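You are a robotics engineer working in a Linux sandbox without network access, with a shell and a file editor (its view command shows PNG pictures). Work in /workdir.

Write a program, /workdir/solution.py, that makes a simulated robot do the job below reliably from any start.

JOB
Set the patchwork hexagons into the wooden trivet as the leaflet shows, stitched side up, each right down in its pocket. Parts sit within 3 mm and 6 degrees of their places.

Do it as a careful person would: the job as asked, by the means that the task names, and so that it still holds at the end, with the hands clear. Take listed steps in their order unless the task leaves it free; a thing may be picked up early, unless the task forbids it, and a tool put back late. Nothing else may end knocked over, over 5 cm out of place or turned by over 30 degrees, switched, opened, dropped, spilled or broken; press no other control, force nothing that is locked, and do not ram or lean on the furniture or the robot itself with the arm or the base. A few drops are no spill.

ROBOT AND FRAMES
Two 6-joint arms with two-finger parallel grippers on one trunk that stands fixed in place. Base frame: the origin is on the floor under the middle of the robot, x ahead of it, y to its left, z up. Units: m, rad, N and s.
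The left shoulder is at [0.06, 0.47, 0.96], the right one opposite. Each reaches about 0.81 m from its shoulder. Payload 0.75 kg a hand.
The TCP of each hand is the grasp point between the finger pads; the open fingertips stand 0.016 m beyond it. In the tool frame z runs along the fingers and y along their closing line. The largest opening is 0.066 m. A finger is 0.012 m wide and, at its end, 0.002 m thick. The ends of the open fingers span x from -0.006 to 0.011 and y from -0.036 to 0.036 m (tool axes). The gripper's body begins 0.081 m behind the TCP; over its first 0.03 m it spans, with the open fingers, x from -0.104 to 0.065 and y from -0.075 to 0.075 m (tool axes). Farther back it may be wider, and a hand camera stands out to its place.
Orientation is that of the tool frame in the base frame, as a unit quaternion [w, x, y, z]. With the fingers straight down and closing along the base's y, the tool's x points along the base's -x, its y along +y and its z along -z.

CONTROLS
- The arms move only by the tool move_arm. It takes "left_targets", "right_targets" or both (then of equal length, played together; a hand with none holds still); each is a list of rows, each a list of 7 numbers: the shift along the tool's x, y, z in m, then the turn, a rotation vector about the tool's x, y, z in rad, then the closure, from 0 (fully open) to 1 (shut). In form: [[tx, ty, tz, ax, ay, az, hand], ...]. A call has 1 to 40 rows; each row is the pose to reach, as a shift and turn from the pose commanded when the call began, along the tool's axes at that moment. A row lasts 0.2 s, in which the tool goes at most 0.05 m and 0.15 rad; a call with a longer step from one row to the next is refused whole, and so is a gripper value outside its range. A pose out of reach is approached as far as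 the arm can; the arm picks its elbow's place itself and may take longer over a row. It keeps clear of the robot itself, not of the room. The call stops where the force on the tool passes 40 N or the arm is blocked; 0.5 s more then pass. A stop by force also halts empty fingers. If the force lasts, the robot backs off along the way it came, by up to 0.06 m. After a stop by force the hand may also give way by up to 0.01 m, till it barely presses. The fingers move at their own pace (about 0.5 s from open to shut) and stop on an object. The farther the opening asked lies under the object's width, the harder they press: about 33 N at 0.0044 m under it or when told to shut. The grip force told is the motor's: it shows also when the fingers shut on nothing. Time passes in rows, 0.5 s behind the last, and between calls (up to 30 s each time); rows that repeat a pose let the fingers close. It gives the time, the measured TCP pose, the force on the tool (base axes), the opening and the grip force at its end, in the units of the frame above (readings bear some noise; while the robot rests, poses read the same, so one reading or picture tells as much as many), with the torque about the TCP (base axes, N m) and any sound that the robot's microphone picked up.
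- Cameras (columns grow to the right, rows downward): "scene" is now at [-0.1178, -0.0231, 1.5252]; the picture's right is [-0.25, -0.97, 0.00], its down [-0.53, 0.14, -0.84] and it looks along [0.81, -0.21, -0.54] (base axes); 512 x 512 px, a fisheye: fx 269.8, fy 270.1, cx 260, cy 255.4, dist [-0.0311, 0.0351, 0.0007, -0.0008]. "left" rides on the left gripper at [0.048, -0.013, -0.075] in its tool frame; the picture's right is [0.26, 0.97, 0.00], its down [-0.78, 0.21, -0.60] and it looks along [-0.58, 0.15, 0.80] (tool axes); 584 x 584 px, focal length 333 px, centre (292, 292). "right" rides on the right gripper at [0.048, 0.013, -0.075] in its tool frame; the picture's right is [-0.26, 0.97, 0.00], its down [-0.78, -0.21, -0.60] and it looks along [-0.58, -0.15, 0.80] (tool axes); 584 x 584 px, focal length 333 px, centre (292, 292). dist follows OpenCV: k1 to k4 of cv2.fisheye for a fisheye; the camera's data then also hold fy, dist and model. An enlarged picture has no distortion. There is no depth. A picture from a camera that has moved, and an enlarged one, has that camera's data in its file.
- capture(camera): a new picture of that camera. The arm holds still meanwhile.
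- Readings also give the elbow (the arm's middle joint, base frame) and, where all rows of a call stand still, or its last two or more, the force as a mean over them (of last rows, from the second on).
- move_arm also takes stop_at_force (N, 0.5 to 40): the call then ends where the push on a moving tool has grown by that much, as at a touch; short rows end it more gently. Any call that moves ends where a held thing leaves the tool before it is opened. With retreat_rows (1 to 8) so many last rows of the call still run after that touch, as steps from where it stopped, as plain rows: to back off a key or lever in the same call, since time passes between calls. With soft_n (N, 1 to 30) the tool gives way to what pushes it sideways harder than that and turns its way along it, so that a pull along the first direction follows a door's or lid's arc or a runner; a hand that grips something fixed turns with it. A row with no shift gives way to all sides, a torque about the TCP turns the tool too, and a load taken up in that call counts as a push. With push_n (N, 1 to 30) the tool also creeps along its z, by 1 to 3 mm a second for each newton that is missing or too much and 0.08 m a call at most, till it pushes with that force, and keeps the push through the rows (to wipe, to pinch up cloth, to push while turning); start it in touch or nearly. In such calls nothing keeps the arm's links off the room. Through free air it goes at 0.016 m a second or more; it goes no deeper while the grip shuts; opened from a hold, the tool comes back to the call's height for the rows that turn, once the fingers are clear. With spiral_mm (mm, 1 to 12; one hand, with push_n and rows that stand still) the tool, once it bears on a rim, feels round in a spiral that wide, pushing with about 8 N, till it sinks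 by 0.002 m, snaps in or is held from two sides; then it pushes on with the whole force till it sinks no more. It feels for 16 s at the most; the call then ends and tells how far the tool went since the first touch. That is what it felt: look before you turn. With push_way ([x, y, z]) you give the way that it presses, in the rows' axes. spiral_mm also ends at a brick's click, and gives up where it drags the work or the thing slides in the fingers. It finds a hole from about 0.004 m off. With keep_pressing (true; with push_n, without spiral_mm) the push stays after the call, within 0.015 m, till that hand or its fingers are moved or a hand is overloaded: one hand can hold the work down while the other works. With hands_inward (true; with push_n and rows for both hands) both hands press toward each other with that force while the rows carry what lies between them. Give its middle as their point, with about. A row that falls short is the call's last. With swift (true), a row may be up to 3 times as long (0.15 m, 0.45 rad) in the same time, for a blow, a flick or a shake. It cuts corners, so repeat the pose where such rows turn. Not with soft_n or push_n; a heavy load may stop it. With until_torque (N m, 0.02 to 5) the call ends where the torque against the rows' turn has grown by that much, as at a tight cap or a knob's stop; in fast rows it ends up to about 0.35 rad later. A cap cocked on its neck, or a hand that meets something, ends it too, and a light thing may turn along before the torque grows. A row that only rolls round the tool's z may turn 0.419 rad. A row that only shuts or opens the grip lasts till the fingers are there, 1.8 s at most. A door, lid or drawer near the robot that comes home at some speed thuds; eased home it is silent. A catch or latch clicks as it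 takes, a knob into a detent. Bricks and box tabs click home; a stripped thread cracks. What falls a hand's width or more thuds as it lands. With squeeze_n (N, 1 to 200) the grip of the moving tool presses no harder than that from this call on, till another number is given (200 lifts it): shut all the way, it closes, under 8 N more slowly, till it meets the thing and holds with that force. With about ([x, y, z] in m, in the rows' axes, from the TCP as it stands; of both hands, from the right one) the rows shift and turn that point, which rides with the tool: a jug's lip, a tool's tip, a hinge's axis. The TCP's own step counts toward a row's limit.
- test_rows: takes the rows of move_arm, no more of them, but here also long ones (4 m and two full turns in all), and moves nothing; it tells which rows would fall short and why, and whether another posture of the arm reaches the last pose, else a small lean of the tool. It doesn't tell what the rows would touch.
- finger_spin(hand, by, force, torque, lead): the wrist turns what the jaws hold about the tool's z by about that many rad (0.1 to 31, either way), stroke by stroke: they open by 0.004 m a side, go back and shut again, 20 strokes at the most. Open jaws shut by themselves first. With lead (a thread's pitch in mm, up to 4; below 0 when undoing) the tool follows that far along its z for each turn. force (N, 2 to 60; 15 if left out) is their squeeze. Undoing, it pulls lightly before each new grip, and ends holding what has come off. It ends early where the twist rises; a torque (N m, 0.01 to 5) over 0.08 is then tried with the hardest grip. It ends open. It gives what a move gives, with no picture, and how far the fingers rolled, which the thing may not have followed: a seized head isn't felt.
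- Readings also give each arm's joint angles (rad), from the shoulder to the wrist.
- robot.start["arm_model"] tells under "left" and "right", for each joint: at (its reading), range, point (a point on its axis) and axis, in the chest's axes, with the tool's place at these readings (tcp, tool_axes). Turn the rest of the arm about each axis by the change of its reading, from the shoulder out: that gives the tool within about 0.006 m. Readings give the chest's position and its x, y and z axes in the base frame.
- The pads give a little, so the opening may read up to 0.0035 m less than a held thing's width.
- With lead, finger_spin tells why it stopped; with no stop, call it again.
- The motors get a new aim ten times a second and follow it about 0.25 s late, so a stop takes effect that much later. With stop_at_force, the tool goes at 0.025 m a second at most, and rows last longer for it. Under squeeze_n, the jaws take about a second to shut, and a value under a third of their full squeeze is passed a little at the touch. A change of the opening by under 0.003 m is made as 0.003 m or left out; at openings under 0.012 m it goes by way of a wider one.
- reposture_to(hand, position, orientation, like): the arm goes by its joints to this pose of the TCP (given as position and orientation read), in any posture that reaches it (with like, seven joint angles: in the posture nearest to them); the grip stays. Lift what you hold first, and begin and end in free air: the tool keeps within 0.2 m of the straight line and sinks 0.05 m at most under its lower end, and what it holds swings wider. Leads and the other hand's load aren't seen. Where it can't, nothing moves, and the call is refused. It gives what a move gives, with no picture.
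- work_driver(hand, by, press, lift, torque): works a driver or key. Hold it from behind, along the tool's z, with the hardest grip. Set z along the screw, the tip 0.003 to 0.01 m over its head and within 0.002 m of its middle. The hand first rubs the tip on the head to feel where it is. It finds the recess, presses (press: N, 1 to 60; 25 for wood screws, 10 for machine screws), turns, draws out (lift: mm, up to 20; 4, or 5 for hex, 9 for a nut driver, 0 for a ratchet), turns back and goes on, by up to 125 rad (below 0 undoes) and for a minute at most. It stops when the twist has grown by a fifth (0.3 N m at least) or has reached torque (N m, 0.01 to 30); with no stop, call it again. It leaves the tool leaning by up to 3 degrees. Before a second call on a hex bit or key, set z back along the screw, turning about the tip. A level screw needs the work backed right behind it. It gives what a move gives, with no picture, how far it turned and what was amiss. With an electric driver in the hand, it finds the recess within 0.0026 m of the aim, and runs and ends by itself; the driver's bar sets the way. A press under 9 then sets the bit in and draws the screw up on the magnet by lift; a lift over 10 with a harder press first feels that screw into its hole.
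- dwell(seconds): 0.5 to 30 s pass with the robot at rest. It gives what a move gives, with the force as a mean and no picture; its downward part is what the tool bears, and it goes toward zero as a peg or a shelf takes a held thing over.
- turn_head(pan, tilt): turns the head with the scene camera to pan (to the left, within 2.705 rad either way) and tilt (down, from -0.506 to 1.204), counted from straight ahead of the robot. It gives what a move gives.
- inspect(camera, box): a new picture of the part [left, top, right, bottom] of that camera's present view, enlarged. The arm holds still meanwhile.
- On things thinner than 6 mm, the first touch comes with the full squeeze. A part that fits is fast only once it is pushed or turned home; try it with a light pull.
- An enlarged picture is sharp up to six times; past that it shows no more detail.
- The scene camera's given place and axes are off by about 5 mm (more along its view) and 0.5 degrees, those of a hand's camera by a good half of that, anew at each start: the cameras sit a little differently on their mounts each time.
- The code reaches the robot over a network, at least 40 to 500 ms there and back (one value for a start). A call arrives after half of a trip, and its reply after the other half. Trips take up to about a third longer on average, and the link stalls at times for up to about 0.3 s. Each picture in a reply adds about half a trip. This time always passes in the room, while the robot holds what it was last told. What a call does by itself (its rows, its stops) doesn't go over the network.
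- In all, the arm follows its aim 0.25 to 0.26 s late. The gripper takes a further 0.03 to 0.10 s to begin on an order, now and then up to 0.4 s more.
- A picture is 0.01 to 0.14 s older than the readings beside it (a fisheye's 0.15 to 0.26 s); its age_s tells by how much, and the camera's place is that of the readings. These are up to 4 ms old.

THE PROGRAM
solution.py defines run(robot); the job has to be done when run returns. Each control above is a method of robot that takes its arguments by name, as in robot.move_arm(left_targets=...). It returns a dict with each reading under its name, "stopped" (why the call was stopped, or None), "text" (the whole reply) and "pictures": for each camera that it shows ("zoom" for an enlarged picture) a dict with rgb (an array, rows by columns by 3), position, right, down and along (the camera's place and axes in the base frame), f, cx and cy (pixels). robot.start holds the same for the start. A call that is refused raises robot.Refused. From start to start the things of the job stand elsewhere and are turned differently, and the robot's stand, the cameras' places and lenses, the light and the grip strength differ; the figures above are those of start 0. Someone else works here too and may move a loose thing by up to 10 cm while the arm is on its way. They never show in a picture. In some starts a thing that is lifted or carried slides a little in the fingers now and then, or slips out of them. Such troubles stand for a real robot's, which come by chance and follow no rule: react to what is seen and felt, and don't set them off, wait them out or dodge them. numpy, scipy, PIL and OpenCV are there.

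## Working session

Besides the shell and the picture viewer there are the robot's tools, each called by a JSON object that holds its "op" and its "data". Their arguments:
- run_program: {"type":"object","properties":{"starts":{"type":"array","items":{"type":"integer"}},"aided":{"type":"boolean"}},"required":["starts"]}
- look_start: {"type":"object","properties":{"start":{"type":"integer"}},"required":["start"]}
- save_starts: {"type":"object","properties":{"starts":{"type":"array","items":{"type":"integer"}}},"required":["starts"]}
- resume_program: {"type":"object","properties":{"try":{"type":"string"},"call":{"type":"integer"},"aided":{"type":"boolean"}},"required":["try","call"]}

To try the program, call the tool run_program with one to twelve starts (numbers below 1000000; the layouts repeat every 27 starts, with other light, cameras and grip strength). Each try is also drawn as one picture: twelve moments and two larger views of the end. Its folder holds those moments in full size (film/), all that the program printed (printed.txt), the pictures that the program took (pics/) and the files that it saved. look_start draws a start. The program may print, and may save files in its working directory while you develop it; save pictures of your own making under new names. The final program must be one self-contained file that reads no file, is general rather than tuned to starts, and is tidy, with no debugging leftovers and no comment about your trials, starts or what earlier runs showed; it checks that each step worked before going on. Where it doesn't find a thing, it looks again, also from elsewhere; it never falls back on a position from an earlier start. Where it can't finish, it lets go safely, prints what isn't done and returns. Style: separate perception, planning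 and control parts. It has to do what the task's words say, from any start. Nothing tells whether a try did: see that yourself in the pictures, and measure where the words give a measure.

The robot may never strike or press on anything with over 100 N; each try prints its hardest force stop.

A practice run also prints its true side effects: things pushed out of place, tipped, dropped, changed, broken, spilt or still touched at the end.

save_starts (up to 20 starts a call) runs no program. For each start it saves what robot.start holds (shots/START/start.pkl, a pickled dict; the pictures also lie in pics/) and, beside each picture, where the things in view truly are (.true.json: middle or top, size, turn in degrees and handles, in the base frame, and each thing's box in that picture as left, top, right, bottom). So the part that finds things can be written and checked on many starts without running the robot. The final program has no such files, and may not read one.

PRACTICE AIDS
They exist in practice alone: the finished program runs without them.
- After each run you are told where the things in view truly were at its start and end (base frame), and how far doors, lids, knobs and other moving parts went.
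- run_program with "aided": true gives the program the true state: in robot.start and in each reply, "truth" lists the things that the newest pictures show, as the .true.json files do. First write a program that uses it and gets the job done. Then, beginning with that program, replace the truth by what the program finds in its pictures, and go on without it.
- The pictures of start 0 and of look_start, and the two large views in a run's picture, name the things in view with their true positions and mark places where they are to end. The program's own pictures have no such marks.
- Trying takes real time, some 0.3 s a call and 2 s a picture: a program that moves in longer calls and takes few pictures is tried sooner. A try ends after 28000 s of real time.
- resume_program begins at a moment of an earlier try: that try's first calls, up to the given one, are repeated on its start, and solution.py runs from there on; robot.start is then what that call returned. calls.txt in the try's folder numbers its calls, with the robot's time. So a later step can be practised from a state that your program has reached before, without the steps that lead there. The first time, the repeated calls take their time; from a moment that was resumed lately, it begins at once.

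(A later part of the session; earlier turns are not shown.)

```bash
cd /workdir && cat src/e_control.py src/f_job.py
```

```text
# ======================================================================================================
# Control: the arms and the head
# ======================================================================================================

class Arm:
    """Moves one arm to poses as its readings count them, making up for the sag and friction of its joints."""

    def __init__(self, robot, side):
        self.robot, self.side, self.chain = robot, side, Chain(robot.start, side)
        self.closure, self.parked = 0.0, False
        self.bias = np.zeros((2, 6))                  # the lag that the model misses, going back and going forth
        self.read(robot.start)
        self.aim = self.tool
        self.camera = HandCamera(robot.start["pictures"][side], self.tool)

    def read(self, reply):
        self.tool = self.chain.tool(np.array(reply[self.side + "_joint angles"])[Chain.MOVING] * self.chain.signs)
        self.opening = reply[self.side + "_opening"]

    def lag(self, joints, way):
        """By how much the joints come to rest beyond their aims after moving that way (-1, 0 or 1 each)."""
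        load = 0.056 * self.chain.wrist(self.chain.tool(joints))[1] - 0.005
        sag = np.array([0, load, 0.010, 0, 0.002, 0])
        friction = np.array([0.005, 0.6 * load, 0.008, 0.003, 0.0035, 0.003])
        return sag - way * friction + ((1 - way) * self.bias[0] + (1 + way) * self.bias[1]) / 2

    def aims_for(self, joints, way=np.zeros(6)):
        """The aims that bring the joints there, coming that way; with no way, the aims under which they stay there."""
        return np.clip(joints - self.lag(joints, way), self.chain.low + 0.003, self.chain.high - 0.003)

    def holds_piece(self):
        return self.closure > 0.9 and PIECE_WIDTH - 0.006 < self.opening < PIECE_WIDTH + 0.004

    def send(self, aims, opening=None):
        """Run through these joint aims, one in 0.2 s, and change the opening with the last two.

        Returns whether the arm went the whole way.
        """
        steps, joints = [], self.chain.joints(self.aim)
        for number, ahead in enumerate(aims):
            if opening is not None and number >= len(aims) - 2:
                self.closure = float(1 - opening / FULL_OPENING)
            steps += [(aim, self.closure) for aim in self.chain.rows(joints, ahead)]
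            joints = ahead
        for first in range(0, len(steps), 40):
            batch = steps[first:first + 40]
            rows = [difference(inverse(self.aim) @ aim, pose()).tolist() + [closure] for aim, closure in batch]
            reply = self.robot.move_arm(**{self.side + "_targets": rows}, squeeze_n=SQUEEZE)
            self.read(reply)
            if reply["stopped"] or any("out of reach" in key for key in reply):
                debug("STOP", text=reply["text"][:400].replace("\n", " "), stopped=reply["stopped"])
                self.aim = self.tool
                return False
            self.aim = batch[-1][0]
        return True

    def follow(self, path, opening=None, touching=False):
        """Lead the tool through these poses and slacken, or it would creep on. In free air, learn the joints' lag."""
        joints, way, aims = self.chain.joints(self.tool), np.zeros(6), []
        debug("pre0", _d=joints)
        for ahead in np.unwrap(self.chain.joints(np.array([self.tool, *path])), axis=0)[1:]:
            moving = np.abs(ahead - joints) > 0.0005
            joints, way = np.where(moving, ahead, joints), np.where(moving, np.sign(ahead - joints), way)
            aims.append(self.aims_for(joints, way))
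        debug("pre", _d=dict(aim=aims[-1], want=joints, way=way, bias=self.bias.copy(), touching=touching))
        arrived = self.send(aims + [aims[-1], self.aims_for(joints)], opening)
        debug("move", side=self.side[0], n=len(aims), err=show6(difference(self.tool, path[-1])), o=self.opening, _d=dict(q=self.chain.joints(self.tool), tool=self.tool, want=path[-1]))
        if arrived and not touching:
            misses = np.clip(self.chain.joints(self.tool) - joints, -0.006, 0.006)
            for joint in np.flatnonzero(way * np.isclose(aims[-1], joints - self.lag(joints, way))):
                self.bias[int(way[joint] > 0), joint] += 0.4 * misses[joint]
        return arrived

    def go(self, *targets, opening=None, touching=False):
        """Lead the tool through these poses, slowing down toward each."""
        path, start = [], self.tool
        for target in targets:
            step = difference(target, start)
            count = int(1.5 * max(np.linalg.norm(step[:3]) / 0.03, np.linalg.norm(step[3:]) / 0.11)) + 1
            count += target is targets[-1] and not touching
            between = self.chain.sweep(start, target)
            path += [between(np.sin(np.pi / 2 * (k + 1) / count)) for k in range(count)]
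            start = target
        return self.follow(path, opening, touching)

    def truly_toward(self, target):
        """The readings that bring the tool to a pose seen from here: the arm moves level, however it reads its hand."""
        return pose(self.tool[:3, 3] + turn(-self.chain.sight[3:]) @ (target - self.tool)[:3, 3], target[:3, :3])

    def set_fingers(self, opening):
        """Take any load off the arm, so that it doesn't spring, and then move the fingers."""
        self.send([self.aims_for(self.chain.joints(self.tool))] * 3, opening)
        debug("shut" if opening == 0 else "open", o=self.opening)

    def swing(self, target, way=0):
        """Go by the joints to a pose in free air, with the wrist rolled that way round."""
        joints = self.aims_for(self.chain.joints(target, way))
        aim, like = self.chain.tool(joints), np.zeros(7)
        like[Chain.MOVING] = joints * self.chain.signs
        self.parked = False
        try:
            reply = self.robot.reposture_to(hand=self.side, position=aim[:3, 3].tolist(), like=like.tolist(),
                                            orientation=np.roll(Rotation.from_matrix(aim[:3, :3]).as_quat(), 1).tolist())
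        except self.robot.Refused:                    # a wide swing strays too far from the straight line
            debug("REFUSED")
            self.send([joints])
            return
        self.read(reply)
        debug("swing", side=self.side[0], stop=reply["stopped"], t=reply["t"])
        self.aim = self.tool if reply["stopped"] else aim

    def look(self):
        """A picture from the hand, and a function that tells which points the fingers hide in it."""
        data = self.robot.capture(camera=self.side)["pictures"][self.side]
        picture, hidden, self.tool = self.camera.picture(data, self.tool, self.opening)
        return picture, hidden

    def park(self):
        """Draw the hand back to the side, out of the head camera's view of the table."""
        outward = np.sign(self.chain.base[1, 3])
        self.swing(pose(self.chain.base[:3, 3] + [0.22, 0.12 * outward, 0.04], turn(UP * 0.5 * outward) @ np.diag([-1, 1, -1])))
        self.parked = True


class Head:
    def __init__(self, robot):
        self.robot, self.cast = robot, ColourCast()
        self.bearing = self.view = None

    def turn_to(self, pan, tilt):
        if (pan, tilt) != self.bearing:
            self.robot.turn_head(pan=pan, tilt=tilt)
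            self.bearing, self.view = (pan, tilt), self.robot.capture(camera="scene")["pictures"]["scene"]

    def look(self, point, half_width):
        """An enlarged picture around a point, showing about half_width to either side of it."""
        view = self.view
        x, y, z = np.array([view["right"], view["down"], view["along"]]) @ (np.asarray(point) - view["position"])
        middle = np.array([view["cx"], view["cy"]]) + view["f"] * np.arctan2(np.hypot(x, y), z) * unit(np.array([x, y]))
        half = view["f"] * np.arctan2(half_width, np.linalg.norm([x, y, z]))
        box = np.clip(np.r_[middle - half, middle + half], 0, len(view["rgb"]))
        picture = Picture(self.robot.inspect(camera="scene", box=[int(edge) for edge in box])["pictures"]["zoom"])
        picture.balance(self.cast.gains(picture))
        return picture


# ======================================================================================================
# The job
# ======================================================================================================

MOST_MOVES = 60
HOVER, STANDOFF, ENTRY = 0.036, 0.0115, 0.002         # heights of a held hexagon over its seat
TABLE_MIDDLE = np.array([0.52, 0.03, BOARD_Z])


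def miss_of(piece, goal):
    """How a hexagon lies off its goal: the step in the goal's axes."""
    return difference(inverse(spun_like(goal, piece)) @ piece, pose())


def sits(fit, goal, tolerance):
    miss = miss_of(fit.pose, goal)
    return fit.score > 0.12 and np.linalg.norm(miss[:2]) < tolerance and abs(miss[5]) < 0.07


class Job:
    def __init__(self, robot):
        self.arms = {side: Arm(robot, side) for side in ("left", "right")}
        self.head = Head(robot)
        self.planner = Planner({side: arm.chain for side, arm in self.arms.items()})
        self.filled = []                              # pockets whose hexagons have been seen to sit
        self.pressed = []                             # a pocket for each time that its hexagon was pressed down
        self.misses = []                              # places where a hand's camera found no hexagon after all
        self.world = None

    def run(self):
        for arm in self.arms.values():
            arm.park()
        for _ in range(MOST_MOVES):
            move = self.plan()
            if move is None:
                break
            move = self.approach(move)
            if move is not None and self.take(move):
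                self.deliver(move)
            self.clear_hands()
        left = [COLOUR_OF[pocket] for pocket in COLOUR_OF if pocket not in self.filled]
        print("Not done. Hexagons not set: " + ", ".join(left) if left else "Done: all hexagons sit in their pockets.")

    def step(self):
        """The colour of the leaflet's present step, and its empty pockets."""
        colour = next(COLOUR_OF[pocket] for pocket in COLOUR_OF if pocket not in self.filled)
        return colour, [pocket for pocket in COLOUR_OF if COLOUR_OF[pocket] == colour and pocket not in self.filled]

    def clear_hands(self):
        for arm in self.arms.values():
            if not arm.parked:
                if arm.tool[2, 3] < TRIVET_Z + 0.045 or arm.closure > 0:
                    arm.go(raised(arm.tool, 0.04), opening=FULL_OPENING, touching=True)
                arm.park()

    # -- Looking from afar -----------------------------------------------------------------------------

    def views(self):
        """Pictures of the table: the usual one, then closer ones from elsewhere."""
        for pan, aside, half_width in ((0.07, 0, 0.56), (0.4, 0.2, 0.4), (-0.3, -0.2, 0.4), (0.07, 0, 0.8)):
            self.head.turn_to(pan, 0.8)
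            yield self.head.look(TABLE_MIDDLE + [0, aside, 0], half_width)

    def survey(self, picture):
        fit = find_trivet(picture, self.filled, self.world and self.world.trivet)
        if fit.score < 0.2:
            return False
        if self.filled and all(arm.parked for arm in self.arms.values()):
            self.check_pattern(fit.pose)
        self.world = World(picture, fit.pose, self.filled, self.misses)
        debug("survey", tv=fit.pose[:2, 3], yaw=np.degrees(yaw_of(fit.pose)).round(1), q=fit.score, p=" ".join(f"{p.colour[0]}{p.score:.2f}{'' if p.level else '~'}" for p in self.world.pieces), spots=len(self.world.spots), _d=[(p.colour, p.pose, p.level) for p in self.world.pieces])
        return True

    def plan(self):
        """The next move; None if the pattern is complete, or if no view shows a way on."""
        for picture in self.views():
            if self.survey(picture):
                if len(self.filled) == len(COLOUR_OF):
                    break
                colour, pockets = self.step()
                pieces = [piece for piece in self.world.pieces if piece.colour == colour]
                pieces = [piece for piece in pieces if self.world.on_trivet(piece)] or pieces
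                move = self.planner.next_move(self.world, pieces, pockets) if pieces else None
                if move is not None:
                    return move
        return None

    def check_pattern(self, place):
        """Look closely at the trivet from the head, and count a pocket as empty again if its hexagon doesn't sit."""
        picture = self.head.look(place[:3, 3], 0.17)
        trivet = fit_model(picture, trivet_model(picture, self.filled), place, [0.02] * 3 + [0.01, 0.01, 0.1], 0.006).pose
        fits = {pocket: fit_seated(picture, trivet, pocket, self.filled) for pocket in self.filled}
        debug("check", worst=max(distance(fit.pose, seat(trivet, pocket)) for pocket, fit in fits.items()) * 1e3, low=min(fit.score for fit in fits.values()), _d={p: (miss_of(f.pose, seat(trivet, p)), f.score) for p, f in fits.items()})
        self.filled = [pocket for pocket, fit in fits.items()
                       if sits(fit, seat(trivet, pocket), 0.0016 + 0.0005 * self.pressed.count(pocket))]
        debug("UNSEAT" if len(fits) > len(self.filled) else "pre0", pockets=[p for p in fits if p not in self.filled])

    # -- Looking from close by -------------------------------------------------------------------------

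    def find_trivet_by(self, arm, view, piece):
        """The trivet as the arm finds it in this view, in which the hexagon at piece may cover some of it."""
        picture, hidden = view
        fit = seek_trivet(picture, self.filled, nudged(self.world.trivet, arm.chain.sight),
                          lambda points: hidden(points) | behind_pieces(points, picture.eye, [piece], 0.001))
        if fit is None:
            debug("NOTRIVET")
            return None
        arm.chain.sight = difference(fit.pose, self.world.trivet)
        return fit.pose

    def find_piece_by(self, arm, piece, guess):
        """A look at a loose hexagon: the view, and the hexagon's pose as the arm finds it or None."""
        view = picture, hidden = arm.look()
        seats = seats_of(nudged(self.world.trivet, arm.chain.sight), self.filled)
        fit = seek_piece(picture, piece.colour, guess, hidden, seats, piece.level and distance(guess, piece.pose) < 0.03)
        if fit is None:
            debug("NOPIECE")
            return view, None
        debug("piece", d=show6(difference(spun_like(fit.pose, guess), guess)), sc=fit.score, st=fit.share("stitch"), _d=(picture.pose, fit.pose, piece.colour))
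        return view, spun_like(fit.pose, guess)

    def look_at_held(self, arm, move):
        """Measure the hold anew. Returns the view and the hexagon's pose."""
        view = picture, _ = arm.look()
        guess = arm.tool @ inverse(move.hold)
        fit = fit_piece(picture, move.piece.colour, guess, 0.004)
        if fit.score < 0.4:
            fit = max(fit, fit_piece(picture, move.piece.colour, guess, 0.012), key=lambda fit: fit.score)
        piece = spun_like(fit.pose, guess)
        move.hold = inverse(piece) @ arm.tool
        debug("held", slip=show6(difference(inverse(guess) @ piece, pose())), sc=fit.score, st=fit.share("stitch"), heel=(carry(move.hold, FINGER_HEEL) * 1e3).round(1), _d=(picture.pose, piece, move.piece.colour))
        return view, piece

    def confirm(self, arm, pocket, near):
        """Draw the open hand up from a pocket at about this pose, and count it as filled if its hexagon is seen to sit."""
        arm.go(raised(arm.tool, 0.02), raised(arm.tool, 0.04), opening=FULL_OPENING, touching=True)
        view = picture, hidden = arm.look()
        trivet = self.find_trivet_by(arm, view, near)
        if trivet is not None:
            goal = seat(trivet, pocket)
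            level, free = (fit_seated(picture, trivet, pocket, self.filled, hidden, free) for free in (False, True))
            down = sits(level, goal, 0.002) and miss_of(free.pose, goal)[2] < 0.0027
            debug("SEATED" if down else "ASKEW", pocket=pocket, miss=show6(miss_of(level.pose, goal)), sc=level.score, free=show6(miss_of(free.pose, goal)), _d=(picture.pose, level.pose, COLOUR_OF[pocket], trivet, list(self.filled)))
            if down:
                self.filled.append(pocket)

    # -- Taking ----------------------------------------------------------------------------------------

    def approach(self, move):
        """Bring a hand over the hexagon and look. One that isn't lying level is planned anew from that look.

        Returns the move with its source as the arm finds it, or None if there is nothing to take.
        """
        piece = move.piece
        for again in (True, True, False):
            arm = self.arms[move.side]
            debug("PLAN", side=move.side, lean=np.degrees(np.arccos(-move.hold[2, 2])), pocket=move.pocket, cost=move.cost, at=move.source[:3, 3], col=piece.colour)
            guess = pose(arm.chain.sight[:3]) @ move.source
            arm.swing(raised(arm.chain.eased(guess, move.hold, move.way, TAKE_EASES) @ move.hold, 0.055), move.way)
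            view, source = self.find_piece_by(arm, piece, guess)
            if source is None:
                self.misses.append(piece.pose)
                return None
            trivet = self.find_trivet_by(arm, view, source) if self.world.on_trivet(piece) else None
            if trivet is not None and self.press_if_nearly_in(arm, move, source, trivet):
                return None
            if again and not piece.level:
                piece.pose = nudged(source, -arm.chain.sight)
                if trivet is None:
                    piece.pose[2, 3] = move.source[2, 3]
                better = self.planner.next_move(self.world, [piece], self.step()[1])
                if better is None:
                    return None
                if (better.side, better.way) != (move.side, move.way) or abs(yaw_of(inverse(better.source) @ source)) > SIXTH / 2:
                    arm.park()
                    move = better
                    continue
                move = better
            move.source = source
            return move

    def take(self, move):
        """Grip the hexagon, anew while the fingers sit too high or too low on it, and lift it."""
        arm, planned = self.arms[move.side], move.hold
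        if not self.close_in(arm, move):
            return False
        for again in (True, True, False):
            if not self.straddle(arm, move, planned):
                return False
            arm.set_fingers(0)
            if not arm.holds_piece():
                arm.set_fingers(FULL_OPENING)
                return False
            move.hold = inverse(move.source) @ arm.tool
            _, move.source = self.look_at_held(arm, move)
            _, along, depth = carry(move.hold, FINGER_HEEL) - carry(planned, FINGER_HEEL)
            if not again or abs(depth) < 0.002 and abs(along) < 0.0035 or self.world.on_trivet(move.piece):
                break
            debug("REGRIP")
            arm.set_fingers(FULL_OPENING)
            arm.go(raised(arm.tool, 0.012), touching=True)
        rise = max(TRIVET_Z + PIECE_HEIGHT - POCKET_DEPTH + HOVER - move.piece.pose[2, 3], HOVER)
        arm.go(raised(arm.tool, rise), touching=True)
        return arm.holds_piece()

    def close_in(self, arm, move):
        """Bring the open fingers just over the hexagon, looking till it is where they expect it."""
        for _ in range(3):
            aim = arm.chain.eased(move.source, move.hold, move.way, TAKE_EASES)
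            if not arm.go(shifted(aim, 0, 0, 0.03) @ move.hold, shifted(aim, 0, 0, 0.017) @ move.hold):
                return False
            _, source = self.find_piece_by(arm, move.piece, move.source)
            if source is None:
                return False
            change, move.source = difference(source, move.source), source
            if np.linalg.norm(change[:3]) < 0.009 and np.linalg.norm(change[3:]) < 0.15:
                return True
        return False

    def straddle(self, arm, move, hold):
        """Line the open fingers up over the hexagon and lower them beside it. False if they land on something."""
        aim = arm.chain.eased(move.source, hold, move.way, TAKE_EASES)

        def offset():
            return carry(inverse(aim), carry(arm.tool, FINGER_HEEL)) - carry(hold, FINGER_HEEL)
        for _ in range(3):
            if abs(offset()[0]) < 0.003:
                break
            arm.go(shifted(aim, 0, 0, 0.013) @ hold)
        if abs(offset()[0]) > 0.005 or not (arm.go(shifted(aim, 0, 0, 0.005) @ hold) and arm.go(aim @ hold)):
            return False
        debug("straddle", off=(offset() * 1e3).round(1))
        return offset()[2] < 0.0045 or self.world.on_trivet(move.piece)

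    # -- Setting ---------------------------------------------------------------------------------------

    def deliver(self, move):
        """Set the held hexagon where the move says. Where that can't be done, look from afar and think again."""
        arm = self.arms[move.side]
        lifted = arm.tool
        for _ in range(3):
            if move.pocket is None:
                return self.set_down(arm, move)
            if self.insert(arm, move) or not arm.holds_piece():
                return
            arm.go(raised(arm.tool, 0.03), raised(lifted, 0.01), touching=True)
            if not arm.holds_piece():
                return
            any(map(self.survey, self.views()))
            better = self.planner.onward_move(self.world, move, self.step()[1])
            if better is None:
                break
            move = better
        move.goal = spun_like(move.piece.pose, move.source)
        self.set_down(arm, move)

    def set_down(self, arm, move):
        """Lay the held hexagon on the board, to be gripped anew."""
        if not arm.go(raised(nudged(move.goal, arm.chain.sight) @ move.hold, 0.05)) or not arm.holds_piece():
            return
        self.find_trivet_by(arm, *self.look_at_held(arm, move))
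        target = arm.truly_toward(nudged(move.goal, arm.chain.sight) @ move.hold)
        arm.go(raised(target, 0.025), raised(target, 0.008))
        for depth in (0.005, 0.011, 0.017, 0.023):
            if not arm.go(raised(target, -depth), touching=True) or arm.tool[2, 3] > target[2, 3] - depth + 0.0035:
                break
        arm.set_fingers(FULL_OPENING)

    def insert(self, arm, move):
        """Steer the held hexagon into its pocket by the hand's camera and let go. Returns whether it was let go."""
        goal = spun_like(seat(nudged(self.world.trivet, arm.chain.sight), move.pocket), move.goal)
        arm.go(raised(arm.chain.eased(goal, move.hold, move.way, POCKET_EASES) @ move.hold, HOVER))
        rubs = 0
        for _ in range(14):
            if not arm.holds_piece():
                return False
            view, piece = self.look_at_held(arm, move)
            trivet = self.find_trivet_by(arm, view, piece)
            if trivet is None:
                return False
            goal = spun_like(seat(trivet, move.pocket), piece)
            miss = miss_of(piece, goal)
            debug("set", miss=show6(miss), sight=show6(arm.chain.sight), _d=(view[0].pose, piece, move.piece.colour, trivet, list(self.filled)))
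            aside, height = np.linalg.norm(miss[:2]), miss[2]
            if aside < 0.002 and height < 0.005 or rubs > 3 and aside < 0.003 and height < 0.009:
                arm.set_fingers(RELEASE_OPENING)
                self.confirm(arm, move.pocket, goal)
                return True
            tilted = inverse(goal) @ arm.chain.eased(goal, move.hold, move.way, POCKET_EASES)

            def tool_at(x, y, z):
                return arm.truly_toward(shifted(goal, x, y, z) @ tilted @ move.hold)
            if height > 0.018 or aside > 0.005:
                clear = max(min(height, 0.03), 0.024)
                arm.go(tool_at(*miss[:2], max(height, clear)), tool_at(0, 0, clear), tool_at(0, 0, STANDOFF))
            elif aside > 0.003 or np.linalg.norm(difference(piece, goal @ tilted)[3:]) > 0.07:
                arm.go(tool_at(*miss[:2], max(height, STANDOFF)), tool_at(0, 0, STANDOFF))
            else:
                radius = 0.0015 + 0.0008 * min(rubs, 3)
                circle = [tool_at(radius * np.cos(angle), radius * np.sin(angle), ENTRY) for angle in np.arange(7) * SIXTH + rubs]
                descent = [tool_at(0, 0, z) for z in (0.01, 0.009, 0.006, ENTRY)]
                arm.follow(descent + circle + descent[-1:], touching=True)
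                rubs += 1
        return False

    def press_if_nearly_in(self, arm, move, piece, trivet):
        """Draw a hexagon that lies nearly in its pocket home with the fingertips. Returns whether that was tried.

        One that has an edge on the rim is drawn downhill, lightly at first, or it would stick there.
        """
        pocket = min(self.step()[1], key=lambda pocket: distance(seat(trivet, pocket), piece))
        goal = spun_like(seat(trivet, pocket), piece)
        miss = miss_of(piece, goal)
        if np.linalg.norm(miss[:2]) > 0.008 or miss[2] > 0.01 or abs(miss[5]) > 0.25 or self.pressed.count(pocket) > 3:
            return False
        debug("PRESS", pocket=pocket, miss=show6(miss))
        self.pressed.append(pocket)
        touch = pose(-carry(move.hold, FINGER_HEEL)) @ move.hold
        touch = inverse(goal) @ arm.chain.eased(goal, touch, move.way, TAKE_EASES) @ touch

        def tool_at(place, z, yaw=0.0):
            return arm.truly_toward(goal @ level_pose(*place, z, yaw) @ touch)
        top, downhill = max(miss[2], 0), 0.035 * np.array([miss[4], -miss[3]]) - 0.5 * miss[:2]
        down = [tool_at(miss[:2] - downhill / 2, top + z, miss[5]) for z in (0.014, 0.007, 0.002, -0.003)]
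        draw = [tool_at(downhill * share, top - 0.004) for share in (0, 0.5, 1, 1)]
        circle = [tool_at(downhill / 2 + 0.005 * np.array([np.cos(angle), np.sin(angle)]), -0.002) for angle in np.arange(10) * 0.7]
        press = [tool_at(downhill * share, -0.007) for share in (1, 1, 0)]
        arm.go(down[0], opening=PRESS_OPENING)
        arm.follow(down[1:] + draw + circle + press, touching=True)
        self.confirm(arm, pocket, goal)
        return True


def run(robot):
    Job(robot).run()
```

```bash
cd /workdir && cat src/b_vision.py
```

```text
# ======================================================================================================
# Perception: pictures, and models fitted to their edges
# ======================================================================================================

def chroma(rgb):
    """log(red / green) and log(blue / green): the same in light and in shade."""
    logs = np.log(rgb + 4.0)
    return logs[..., 0] - logs[..., 1], logs[..., 2] - logs[..., 1]


LIKENESS = {
    "yellow": lambda a, b: ramp(-b - 1.6 * np.abs(a), 0.2, 0.45),
    "red": lambda a, b: ramp(a, 0.4, 0.7) * ramp(b + 0.15 * a, -0.12, 0.04),
    "pink": lambda a, b: ramp(b - 0.14 * a, -0.005, 0.03) * ramp(a + 0.4 * b, 0.035, 0.09) * ramp(a, 0.75, 0.55),
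    "white": lambda a, b: ramp(a, -0.04, -0.01) * ramp(b, -0.06, -0.02) * ramp(a + b, 0.4, 0.25),
    "blue": lambda a, b: ramp(b, 0.12, 0.3) * ramp(-a, 0.03, 0.15),
    "green": lambda a, b: ramp(np.minimum(-a, -b), 0.1, 0.3),
    "wood": lambda a, b: ramp(a, 0.1, 0.25) * ramp(-b, 0.04, 0.14),
    "floor": lambda a, b: ramp(-b - a, -0.1, 0.06) * ramp(-b, 0.04, 0.12) * ramp(b + 1.6 * np.abs(a), -0.4, -0.25)
                          * ramp(a, -0.06, 0.0),
    "board": lambda a, b: ramp(np.hypot(a, b), 0.12, 0.06),
}


class Picture:
    """A pinhole picture, white-balanced by the given gains, with its camera's pose."""

    def __init__(self, data, gains=(1, 1, 1)):
        axes = Rotation.from_matrix(np.c_[data["right"], data["down"], data["along"]]).as_matrix()
        self.pose = pose(data["position"], axes)
        self.f, self.centre = data["f"], np.array([data["cx"], data["cy"]]) - 0.5
        self.raw = np.asarray(data["rgb"], np.float32)
        self.balance(gains)

    def balance(self, gains):
        smooth = cv2.GaussianBlur(self.raw, (0, 0), 0.7)
        rgb, clipped = smooth * np.float32(gains), ramp(smooth, 245, 253)
        self.rgb = rgb + clipped * (rgb.max(-1, keepdims=True) - rgb)     # what is overexposed has no tint
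        self.maps = {"glare": ramp(smooth.min(-1), 225, 245)}

    @property
    def eye(self):
        return self.pose[:3, 3]

    def project(self, points):
        local = (points - self.eye) @ self.pose[:3, :3]
        return self.centre + self.f * local[..., :2] / np.maximum(local[..., 2:], 1e-3)

    def contains(self, pixels, margin=3):
        return ((pixels > margin) & (pixels < np.array(self.raw.shape[1::-1]) - 1 - margin)).all(-1)

    def pixels_per_metre(self, point):
        return self.f / max((point - self.eye) @ self.pose[:3, 2], 0.02)

    def likeness(self, kind):
        """For each pixel, from 0 to 1, how much it looks like that material."""
        if kind not in self.maps:
            brightness = self.rgb.max(-1)
            if kind == "finger":
                self.maps[kind] = ramp(brightness, 125, 70) * ramp(brightness - self.rgb.min(-1), 40, 20)
            else:
                self.maps[kind] = LIKENESS[kind](*chroma(self.rgb)) * ramp(brightness, 25, 55)
        return self.maps[kind]

    @staticmethod
    def sample(image, pixels):
        return cv2.remap(image, pixels.astype(np.float32), None, cv2.INTER_LINEAR)


def peak(scores, values):
    """Per row, the index of the best score, refined by the parabola through the values there."""
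    best, rows = scores[:, 1:-1].argmax(1) + 1, np.arange(len(scores))
    before, here, after = values[rows, best - 1], values[rows, best], values[rows, best + 1]
    shift = 0.5 * (before - after) / np.minimum(before - 2 * here + after, -1e-6)
    return best + np.clip(shift, -1, 1), scores[rows, best]


def find_marks(picture, points, tangents, outward, kind, reach):
    """Search across a model's lines, up to reach pixels away, for the border of a material or for stitches.

    Returns for each point the line's normal in the picture, the pixel found and its clarity from 0 to 1.
    """
    pixels = picture.project(points)
    along = unit(picture.project(points + 1e-4 * tangents) - pixels)
    normals = along[:, ::-1] * [1, -1]
    normals *= np.where(((picture.project(points + 1e-4 * outward) - pixels) * normals).sum(1) < 0, -1, 1)[:, None]
    steps = np.arange(-2 * np.ceil(reach) - 6, 2 * np.ceil(reach) + 7) / 2
    line = pixels[:, None] + steps[:, None] * normals[:, None]
    lines = [line + side * along[:, None] for side in (-1.2, 0, 1.2)]
    colour = sum(picture.sample(picture.rgb, each) for each in lines) / 3
    light = colour.mean(-1)[:, 5:-5] + 40
    if kind == "stitch":
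        white = colour.min(-1)
        values = white[:, 5:-5] - (white[:, :-10] + white[:, 10:]) / 2
        scores = (white[:, 5:-5] - np.maximum(white[:, :-10], white[:, 10:])) / light / 0.06
    elif kind == "crease":
        values = colour[:, 4:-6, 0] - colour[:, 6:-4, 0]
        scores = np.sqrt(np.maximum(values, 0) / light / 0.08) * ramp(colour[:, :-10, 0] - colour[:, 10:, 0], 8, 35)
        scores *= np.maximum(*(picture.sample(picture.likeness(pale), line) for pale in ("pink", "white")))[:, :-10]
    else:
        values = np.linalg.norm(colour[:, 6:-4] - colour[:, 4:-6], axis=-1)
        share = sum(picture.sample(picture.likeness(kind), each) for each in lines) / 3
        border = share[:, :-10] - share[:, 10:]
        if kind == "pink":                            # its white checks end where the picture gets darker
            darker = ramp(colour[:, :-10].min(-1) - colour[:, 10:].min(-1), 10, 45) * (colour[:, :-10, 0] > colour[:, 10:, 0] + 6)
            white = picture.sample(picture.likeness("white"), line)[:, :-10]
            border = np.maximum(border, white * darker * (1 - share[:, 10:]))
        scores = np.sqrt(values / light / 0.08) * border
    steps = steps[5:-5]
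    crest = np.ones_like(values, bool)
    crest[:, 1:-1] = (values[:, 1:-1] >= values[:, :-2]) & (values[:, 1:-1] >= values[:, 2:])
    index, clarity = peak(np.maximum(scores, 0) * crest * np.exp(-0.5 * (steps / reach) ** 2), values)
    return normals, pixels + (steps[0] + index / 2)[:, None] * normals, ramp(clarity, 0.15, 0.8)


def behind_pieces(points, eye, pieces, margin=0.0005):
    """Which points are hidden from the eye by one of the hexagons at these poses."""
    hidden = np.zeros(len(points), bool)
    faces = np.vstack([FLATS, UP, -UP])
    limits = np.r_[np.full(6, PIECE_WIDTH / 2 + margin), margin, PIECE_HEIGHT]
    for piece in pieces:
        back = inverse(piece)
        start = carry(back, points) @ faces.T - limits
        slope = faces @ carry(back, eye) - limits - start
        crossing = -start / np.where(np.abs(slope) < 1e-9, 1e-9, slope)
        enter = np.where(slope < 0, crossing, 0).max(1)
        hidden |= enter < np.where(slope >= 0, crossing, 1).min(1)
    return hidden


def placed(frame, lines):
    """Lines that are given in a frame's own axes, in the outer ones."""
    axes = frame[:3, :3].T
    return [(carry(frame, points), tangents @ axes, outward @ axes, kind) for points, tangents, outward, kind in lines]


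def ring_line(radius, z, count):
    """Points, so many to a side, on a hexagon with this inner radius; their tangents; the outward directions."""
    outward = np.repeat(FLATS, count, axis=0)
    tangents = np.cross(UP, outward)
    along = np.tile(np.arange(count) + 0.5 - count / 2, 6)[:, None] * 2 * np.tan(SIXTH / 2) / count
    return (outward + tangents * along) * radius + UP * z, tangents, outward


def piece_lines(picture, piece, colour, corners=PIECE_CORNERS):
    """Points on a hexagon's outline and stitches: a list of (points, tangents, outward, kind)."""
    hull = corners[cv2.convexHull(picture.project(carry(piece, corners)).astype(np.float32), returnPoints=False)[:, 0]]
    points, tangents = [], []
    for start, end in zip(hull, np.roll(hull, -1, axis=0)):
        count = int(np.linalg.norm(end - start) / 0.003)
        points += [start + (end - start) * (k + 1) / (count + 1) for k in range(count)]
        tangents += [end - start] * count
    lines = [(np.array(points), unit(np.array(tangents)), unit(points - corners.mean(0)), colour),
             (*ring_line(STITCH_RING, 0, 4), "stitch")]
    if colour == "pink":                              # its stitches hardly show, but its top is brighter than its sides
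        crease = points, _, outward = ring_line((PIECE_WIDTH - PIECE_BEVEL) / 2, -PIECE_BEVEL / 2, 7)
        facing = (unit(carry(inverse(piece), picture.eye) - points) * outward).sum(1) > 0.1
        lines.append((*(part[facing] for part in crease), "crease"))
    return placed(piece, lines)


def trivet_lines(picture, trivet, filled):
    """Points on the borders of the empty pockets' floors and on the trivet's outline."""
    eye = carry(inverse(trivet), picture.eye)
    lines = []
    empty = [pocket for pocket in COLOUR_OF if pocket not in filled]
    if empty:
        outward = np.tile(np.repeat(FLATS, 4, axis=0), (len(empty), 1))
        tangents = np.cross(UP, outward)
        points = (np.repeat([pocket_middle(pocket) for pocket in empty], 24, axis=0) + outward * POCKET_WIDTH / 2
                  + tangents * np.tile([-0.008, -0.003, 0.003, 0.008], 6 * len(empty))[:, None])
        slant = ((points - eye) * outward).sum(1) / eye[2]
        points[slant > 0, 2] = -POCKET_DEPTH
        clear = (slant < 0.03) | (slant > 0.3)        # a wall seen edge-on runs together with its rim
        lines.append((points[clear], tangents[clear], outward[clear], "floor"))
    angles = np.radians(np.arange(15, 346, 2.0))
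    outward = np.c_[np.cos(angles), np.sin(angles), 0 * angles]
    points = outward * TRIVET_RADIUS
    points[((eye - points) * outward).sum(1) > 0, 2] = BOARD_Z - TRIVET_Z
    lines.append((points, np.cross(UP, outward), outward, "wood"))
    return placed(trivet, lines)


def shown(picture, lines, hidden=None):
    """The lines without their points outside the picture or, by the function hidden, out of sight."""
    kept = []
    for points, tangents, outward, kind in lines:
        keep = picture.contains(picture.project(points))
        if hidden is not None:
            keep &= ~hidden(points)
        if keep.any():
            kept.append((points[keep], tangents[keep], outward[keep], kind))
    return kept


def merged(lines):
    """The same lines with one entry for each kind."""
    kinds = dict.fromkeys(line[3] for line in lines)
    return [(*(np.vstack([line[part] for line in lines if line[3] == kind]) for part in range(3)), kind) for kind in kinds]


class Fit:
    """A pose, and how well the picture confirms each visible point of the model there, by kind of line."""

    def __init__(self, frame, marks):
        self.pose, self.marks = frame, marks
        self.score = self.share(*marks, least=40)

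    def share(self, *kinds, least=1):
        marks = [mark for kind in kinds for mark in self.marks.get(kind, [])]
        return sum(marks) / max(len(marks), least)


def fit_model(picture, lines_at, guess, spread, reach, prior=None):
    """Move a model from the guess till its lines lie on those of the picture.

    lines_at(pose) gives the visible lines, spread how far the pose may lie from the prior (three shifts and
    three turns, in the prior's axes), and reach how far away lines are sought at first (m).
    """
    prior = guess if prior is None else prior
    to_prior = np.kron(np.eye(2), prior[:3, :3].T) / np.array(spread)[:, None]
    stiffness = to_prior.T @ to_prior
    frame, scale = guess, picture.pixels_per_metre(guess[:3, 3])
    reach, reaches = max(reach * scale, 2.0), []
    while reach > 2.0:
        reaches.append(reach)
        reach *= 0.72
    for reach in reaches + [2.0, 2.0]:
        lines = [line for line in lines_at(frame) if line[3] != "stitch" or reach < max(0.003 * scale, 2.1)]
        if not lines:
            return Fit(frame, {})
        points = np.vstack([line[0] for line in lines])
        normals, found, clarity = map(np.concatenate, zip(*(find_marks(picture, *line, reach) for line in lines)))
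        own = carry(inverse(frame), points)
        for _ in range(3):
            points = carry(frame, own)
            misses = ((found - picture.project(points)) * normals).sum(1)
            local = (points - picture.eye) @ picture.pose[:3, :3]
            pull = np.c_[normals, -(normals * local[:, :2]).sum(1) / local[:, 2]] * picture.f / local[:, 2:]
            pull = pull @ picture.pose[:3, :3].T
            jacobian = np.c_[pull, np.cross(points - frame[:3, 3], pull)]
            noise = 0.3 * reach
            weights = clarity / (1 + (misses / noise) ** 2) / (1.5 * noise) ** 2
            frame = nudged(frame, np.linalg.solve(jacobian.T @ (jacobian * weights[:, None]) + stiffness,
                                                  jacobian.T @ (weights * misses) + stiffness @ difference(prior, frame)))
    marks = np.split(clarity * np.exp(-0.5 * (misses / 0.9) ** 2), np.cumsum([len(line[0]) for line in lines]))
    return Fit(frame, {line[3]: mark for line, mark in zip(lines, marks)})
```

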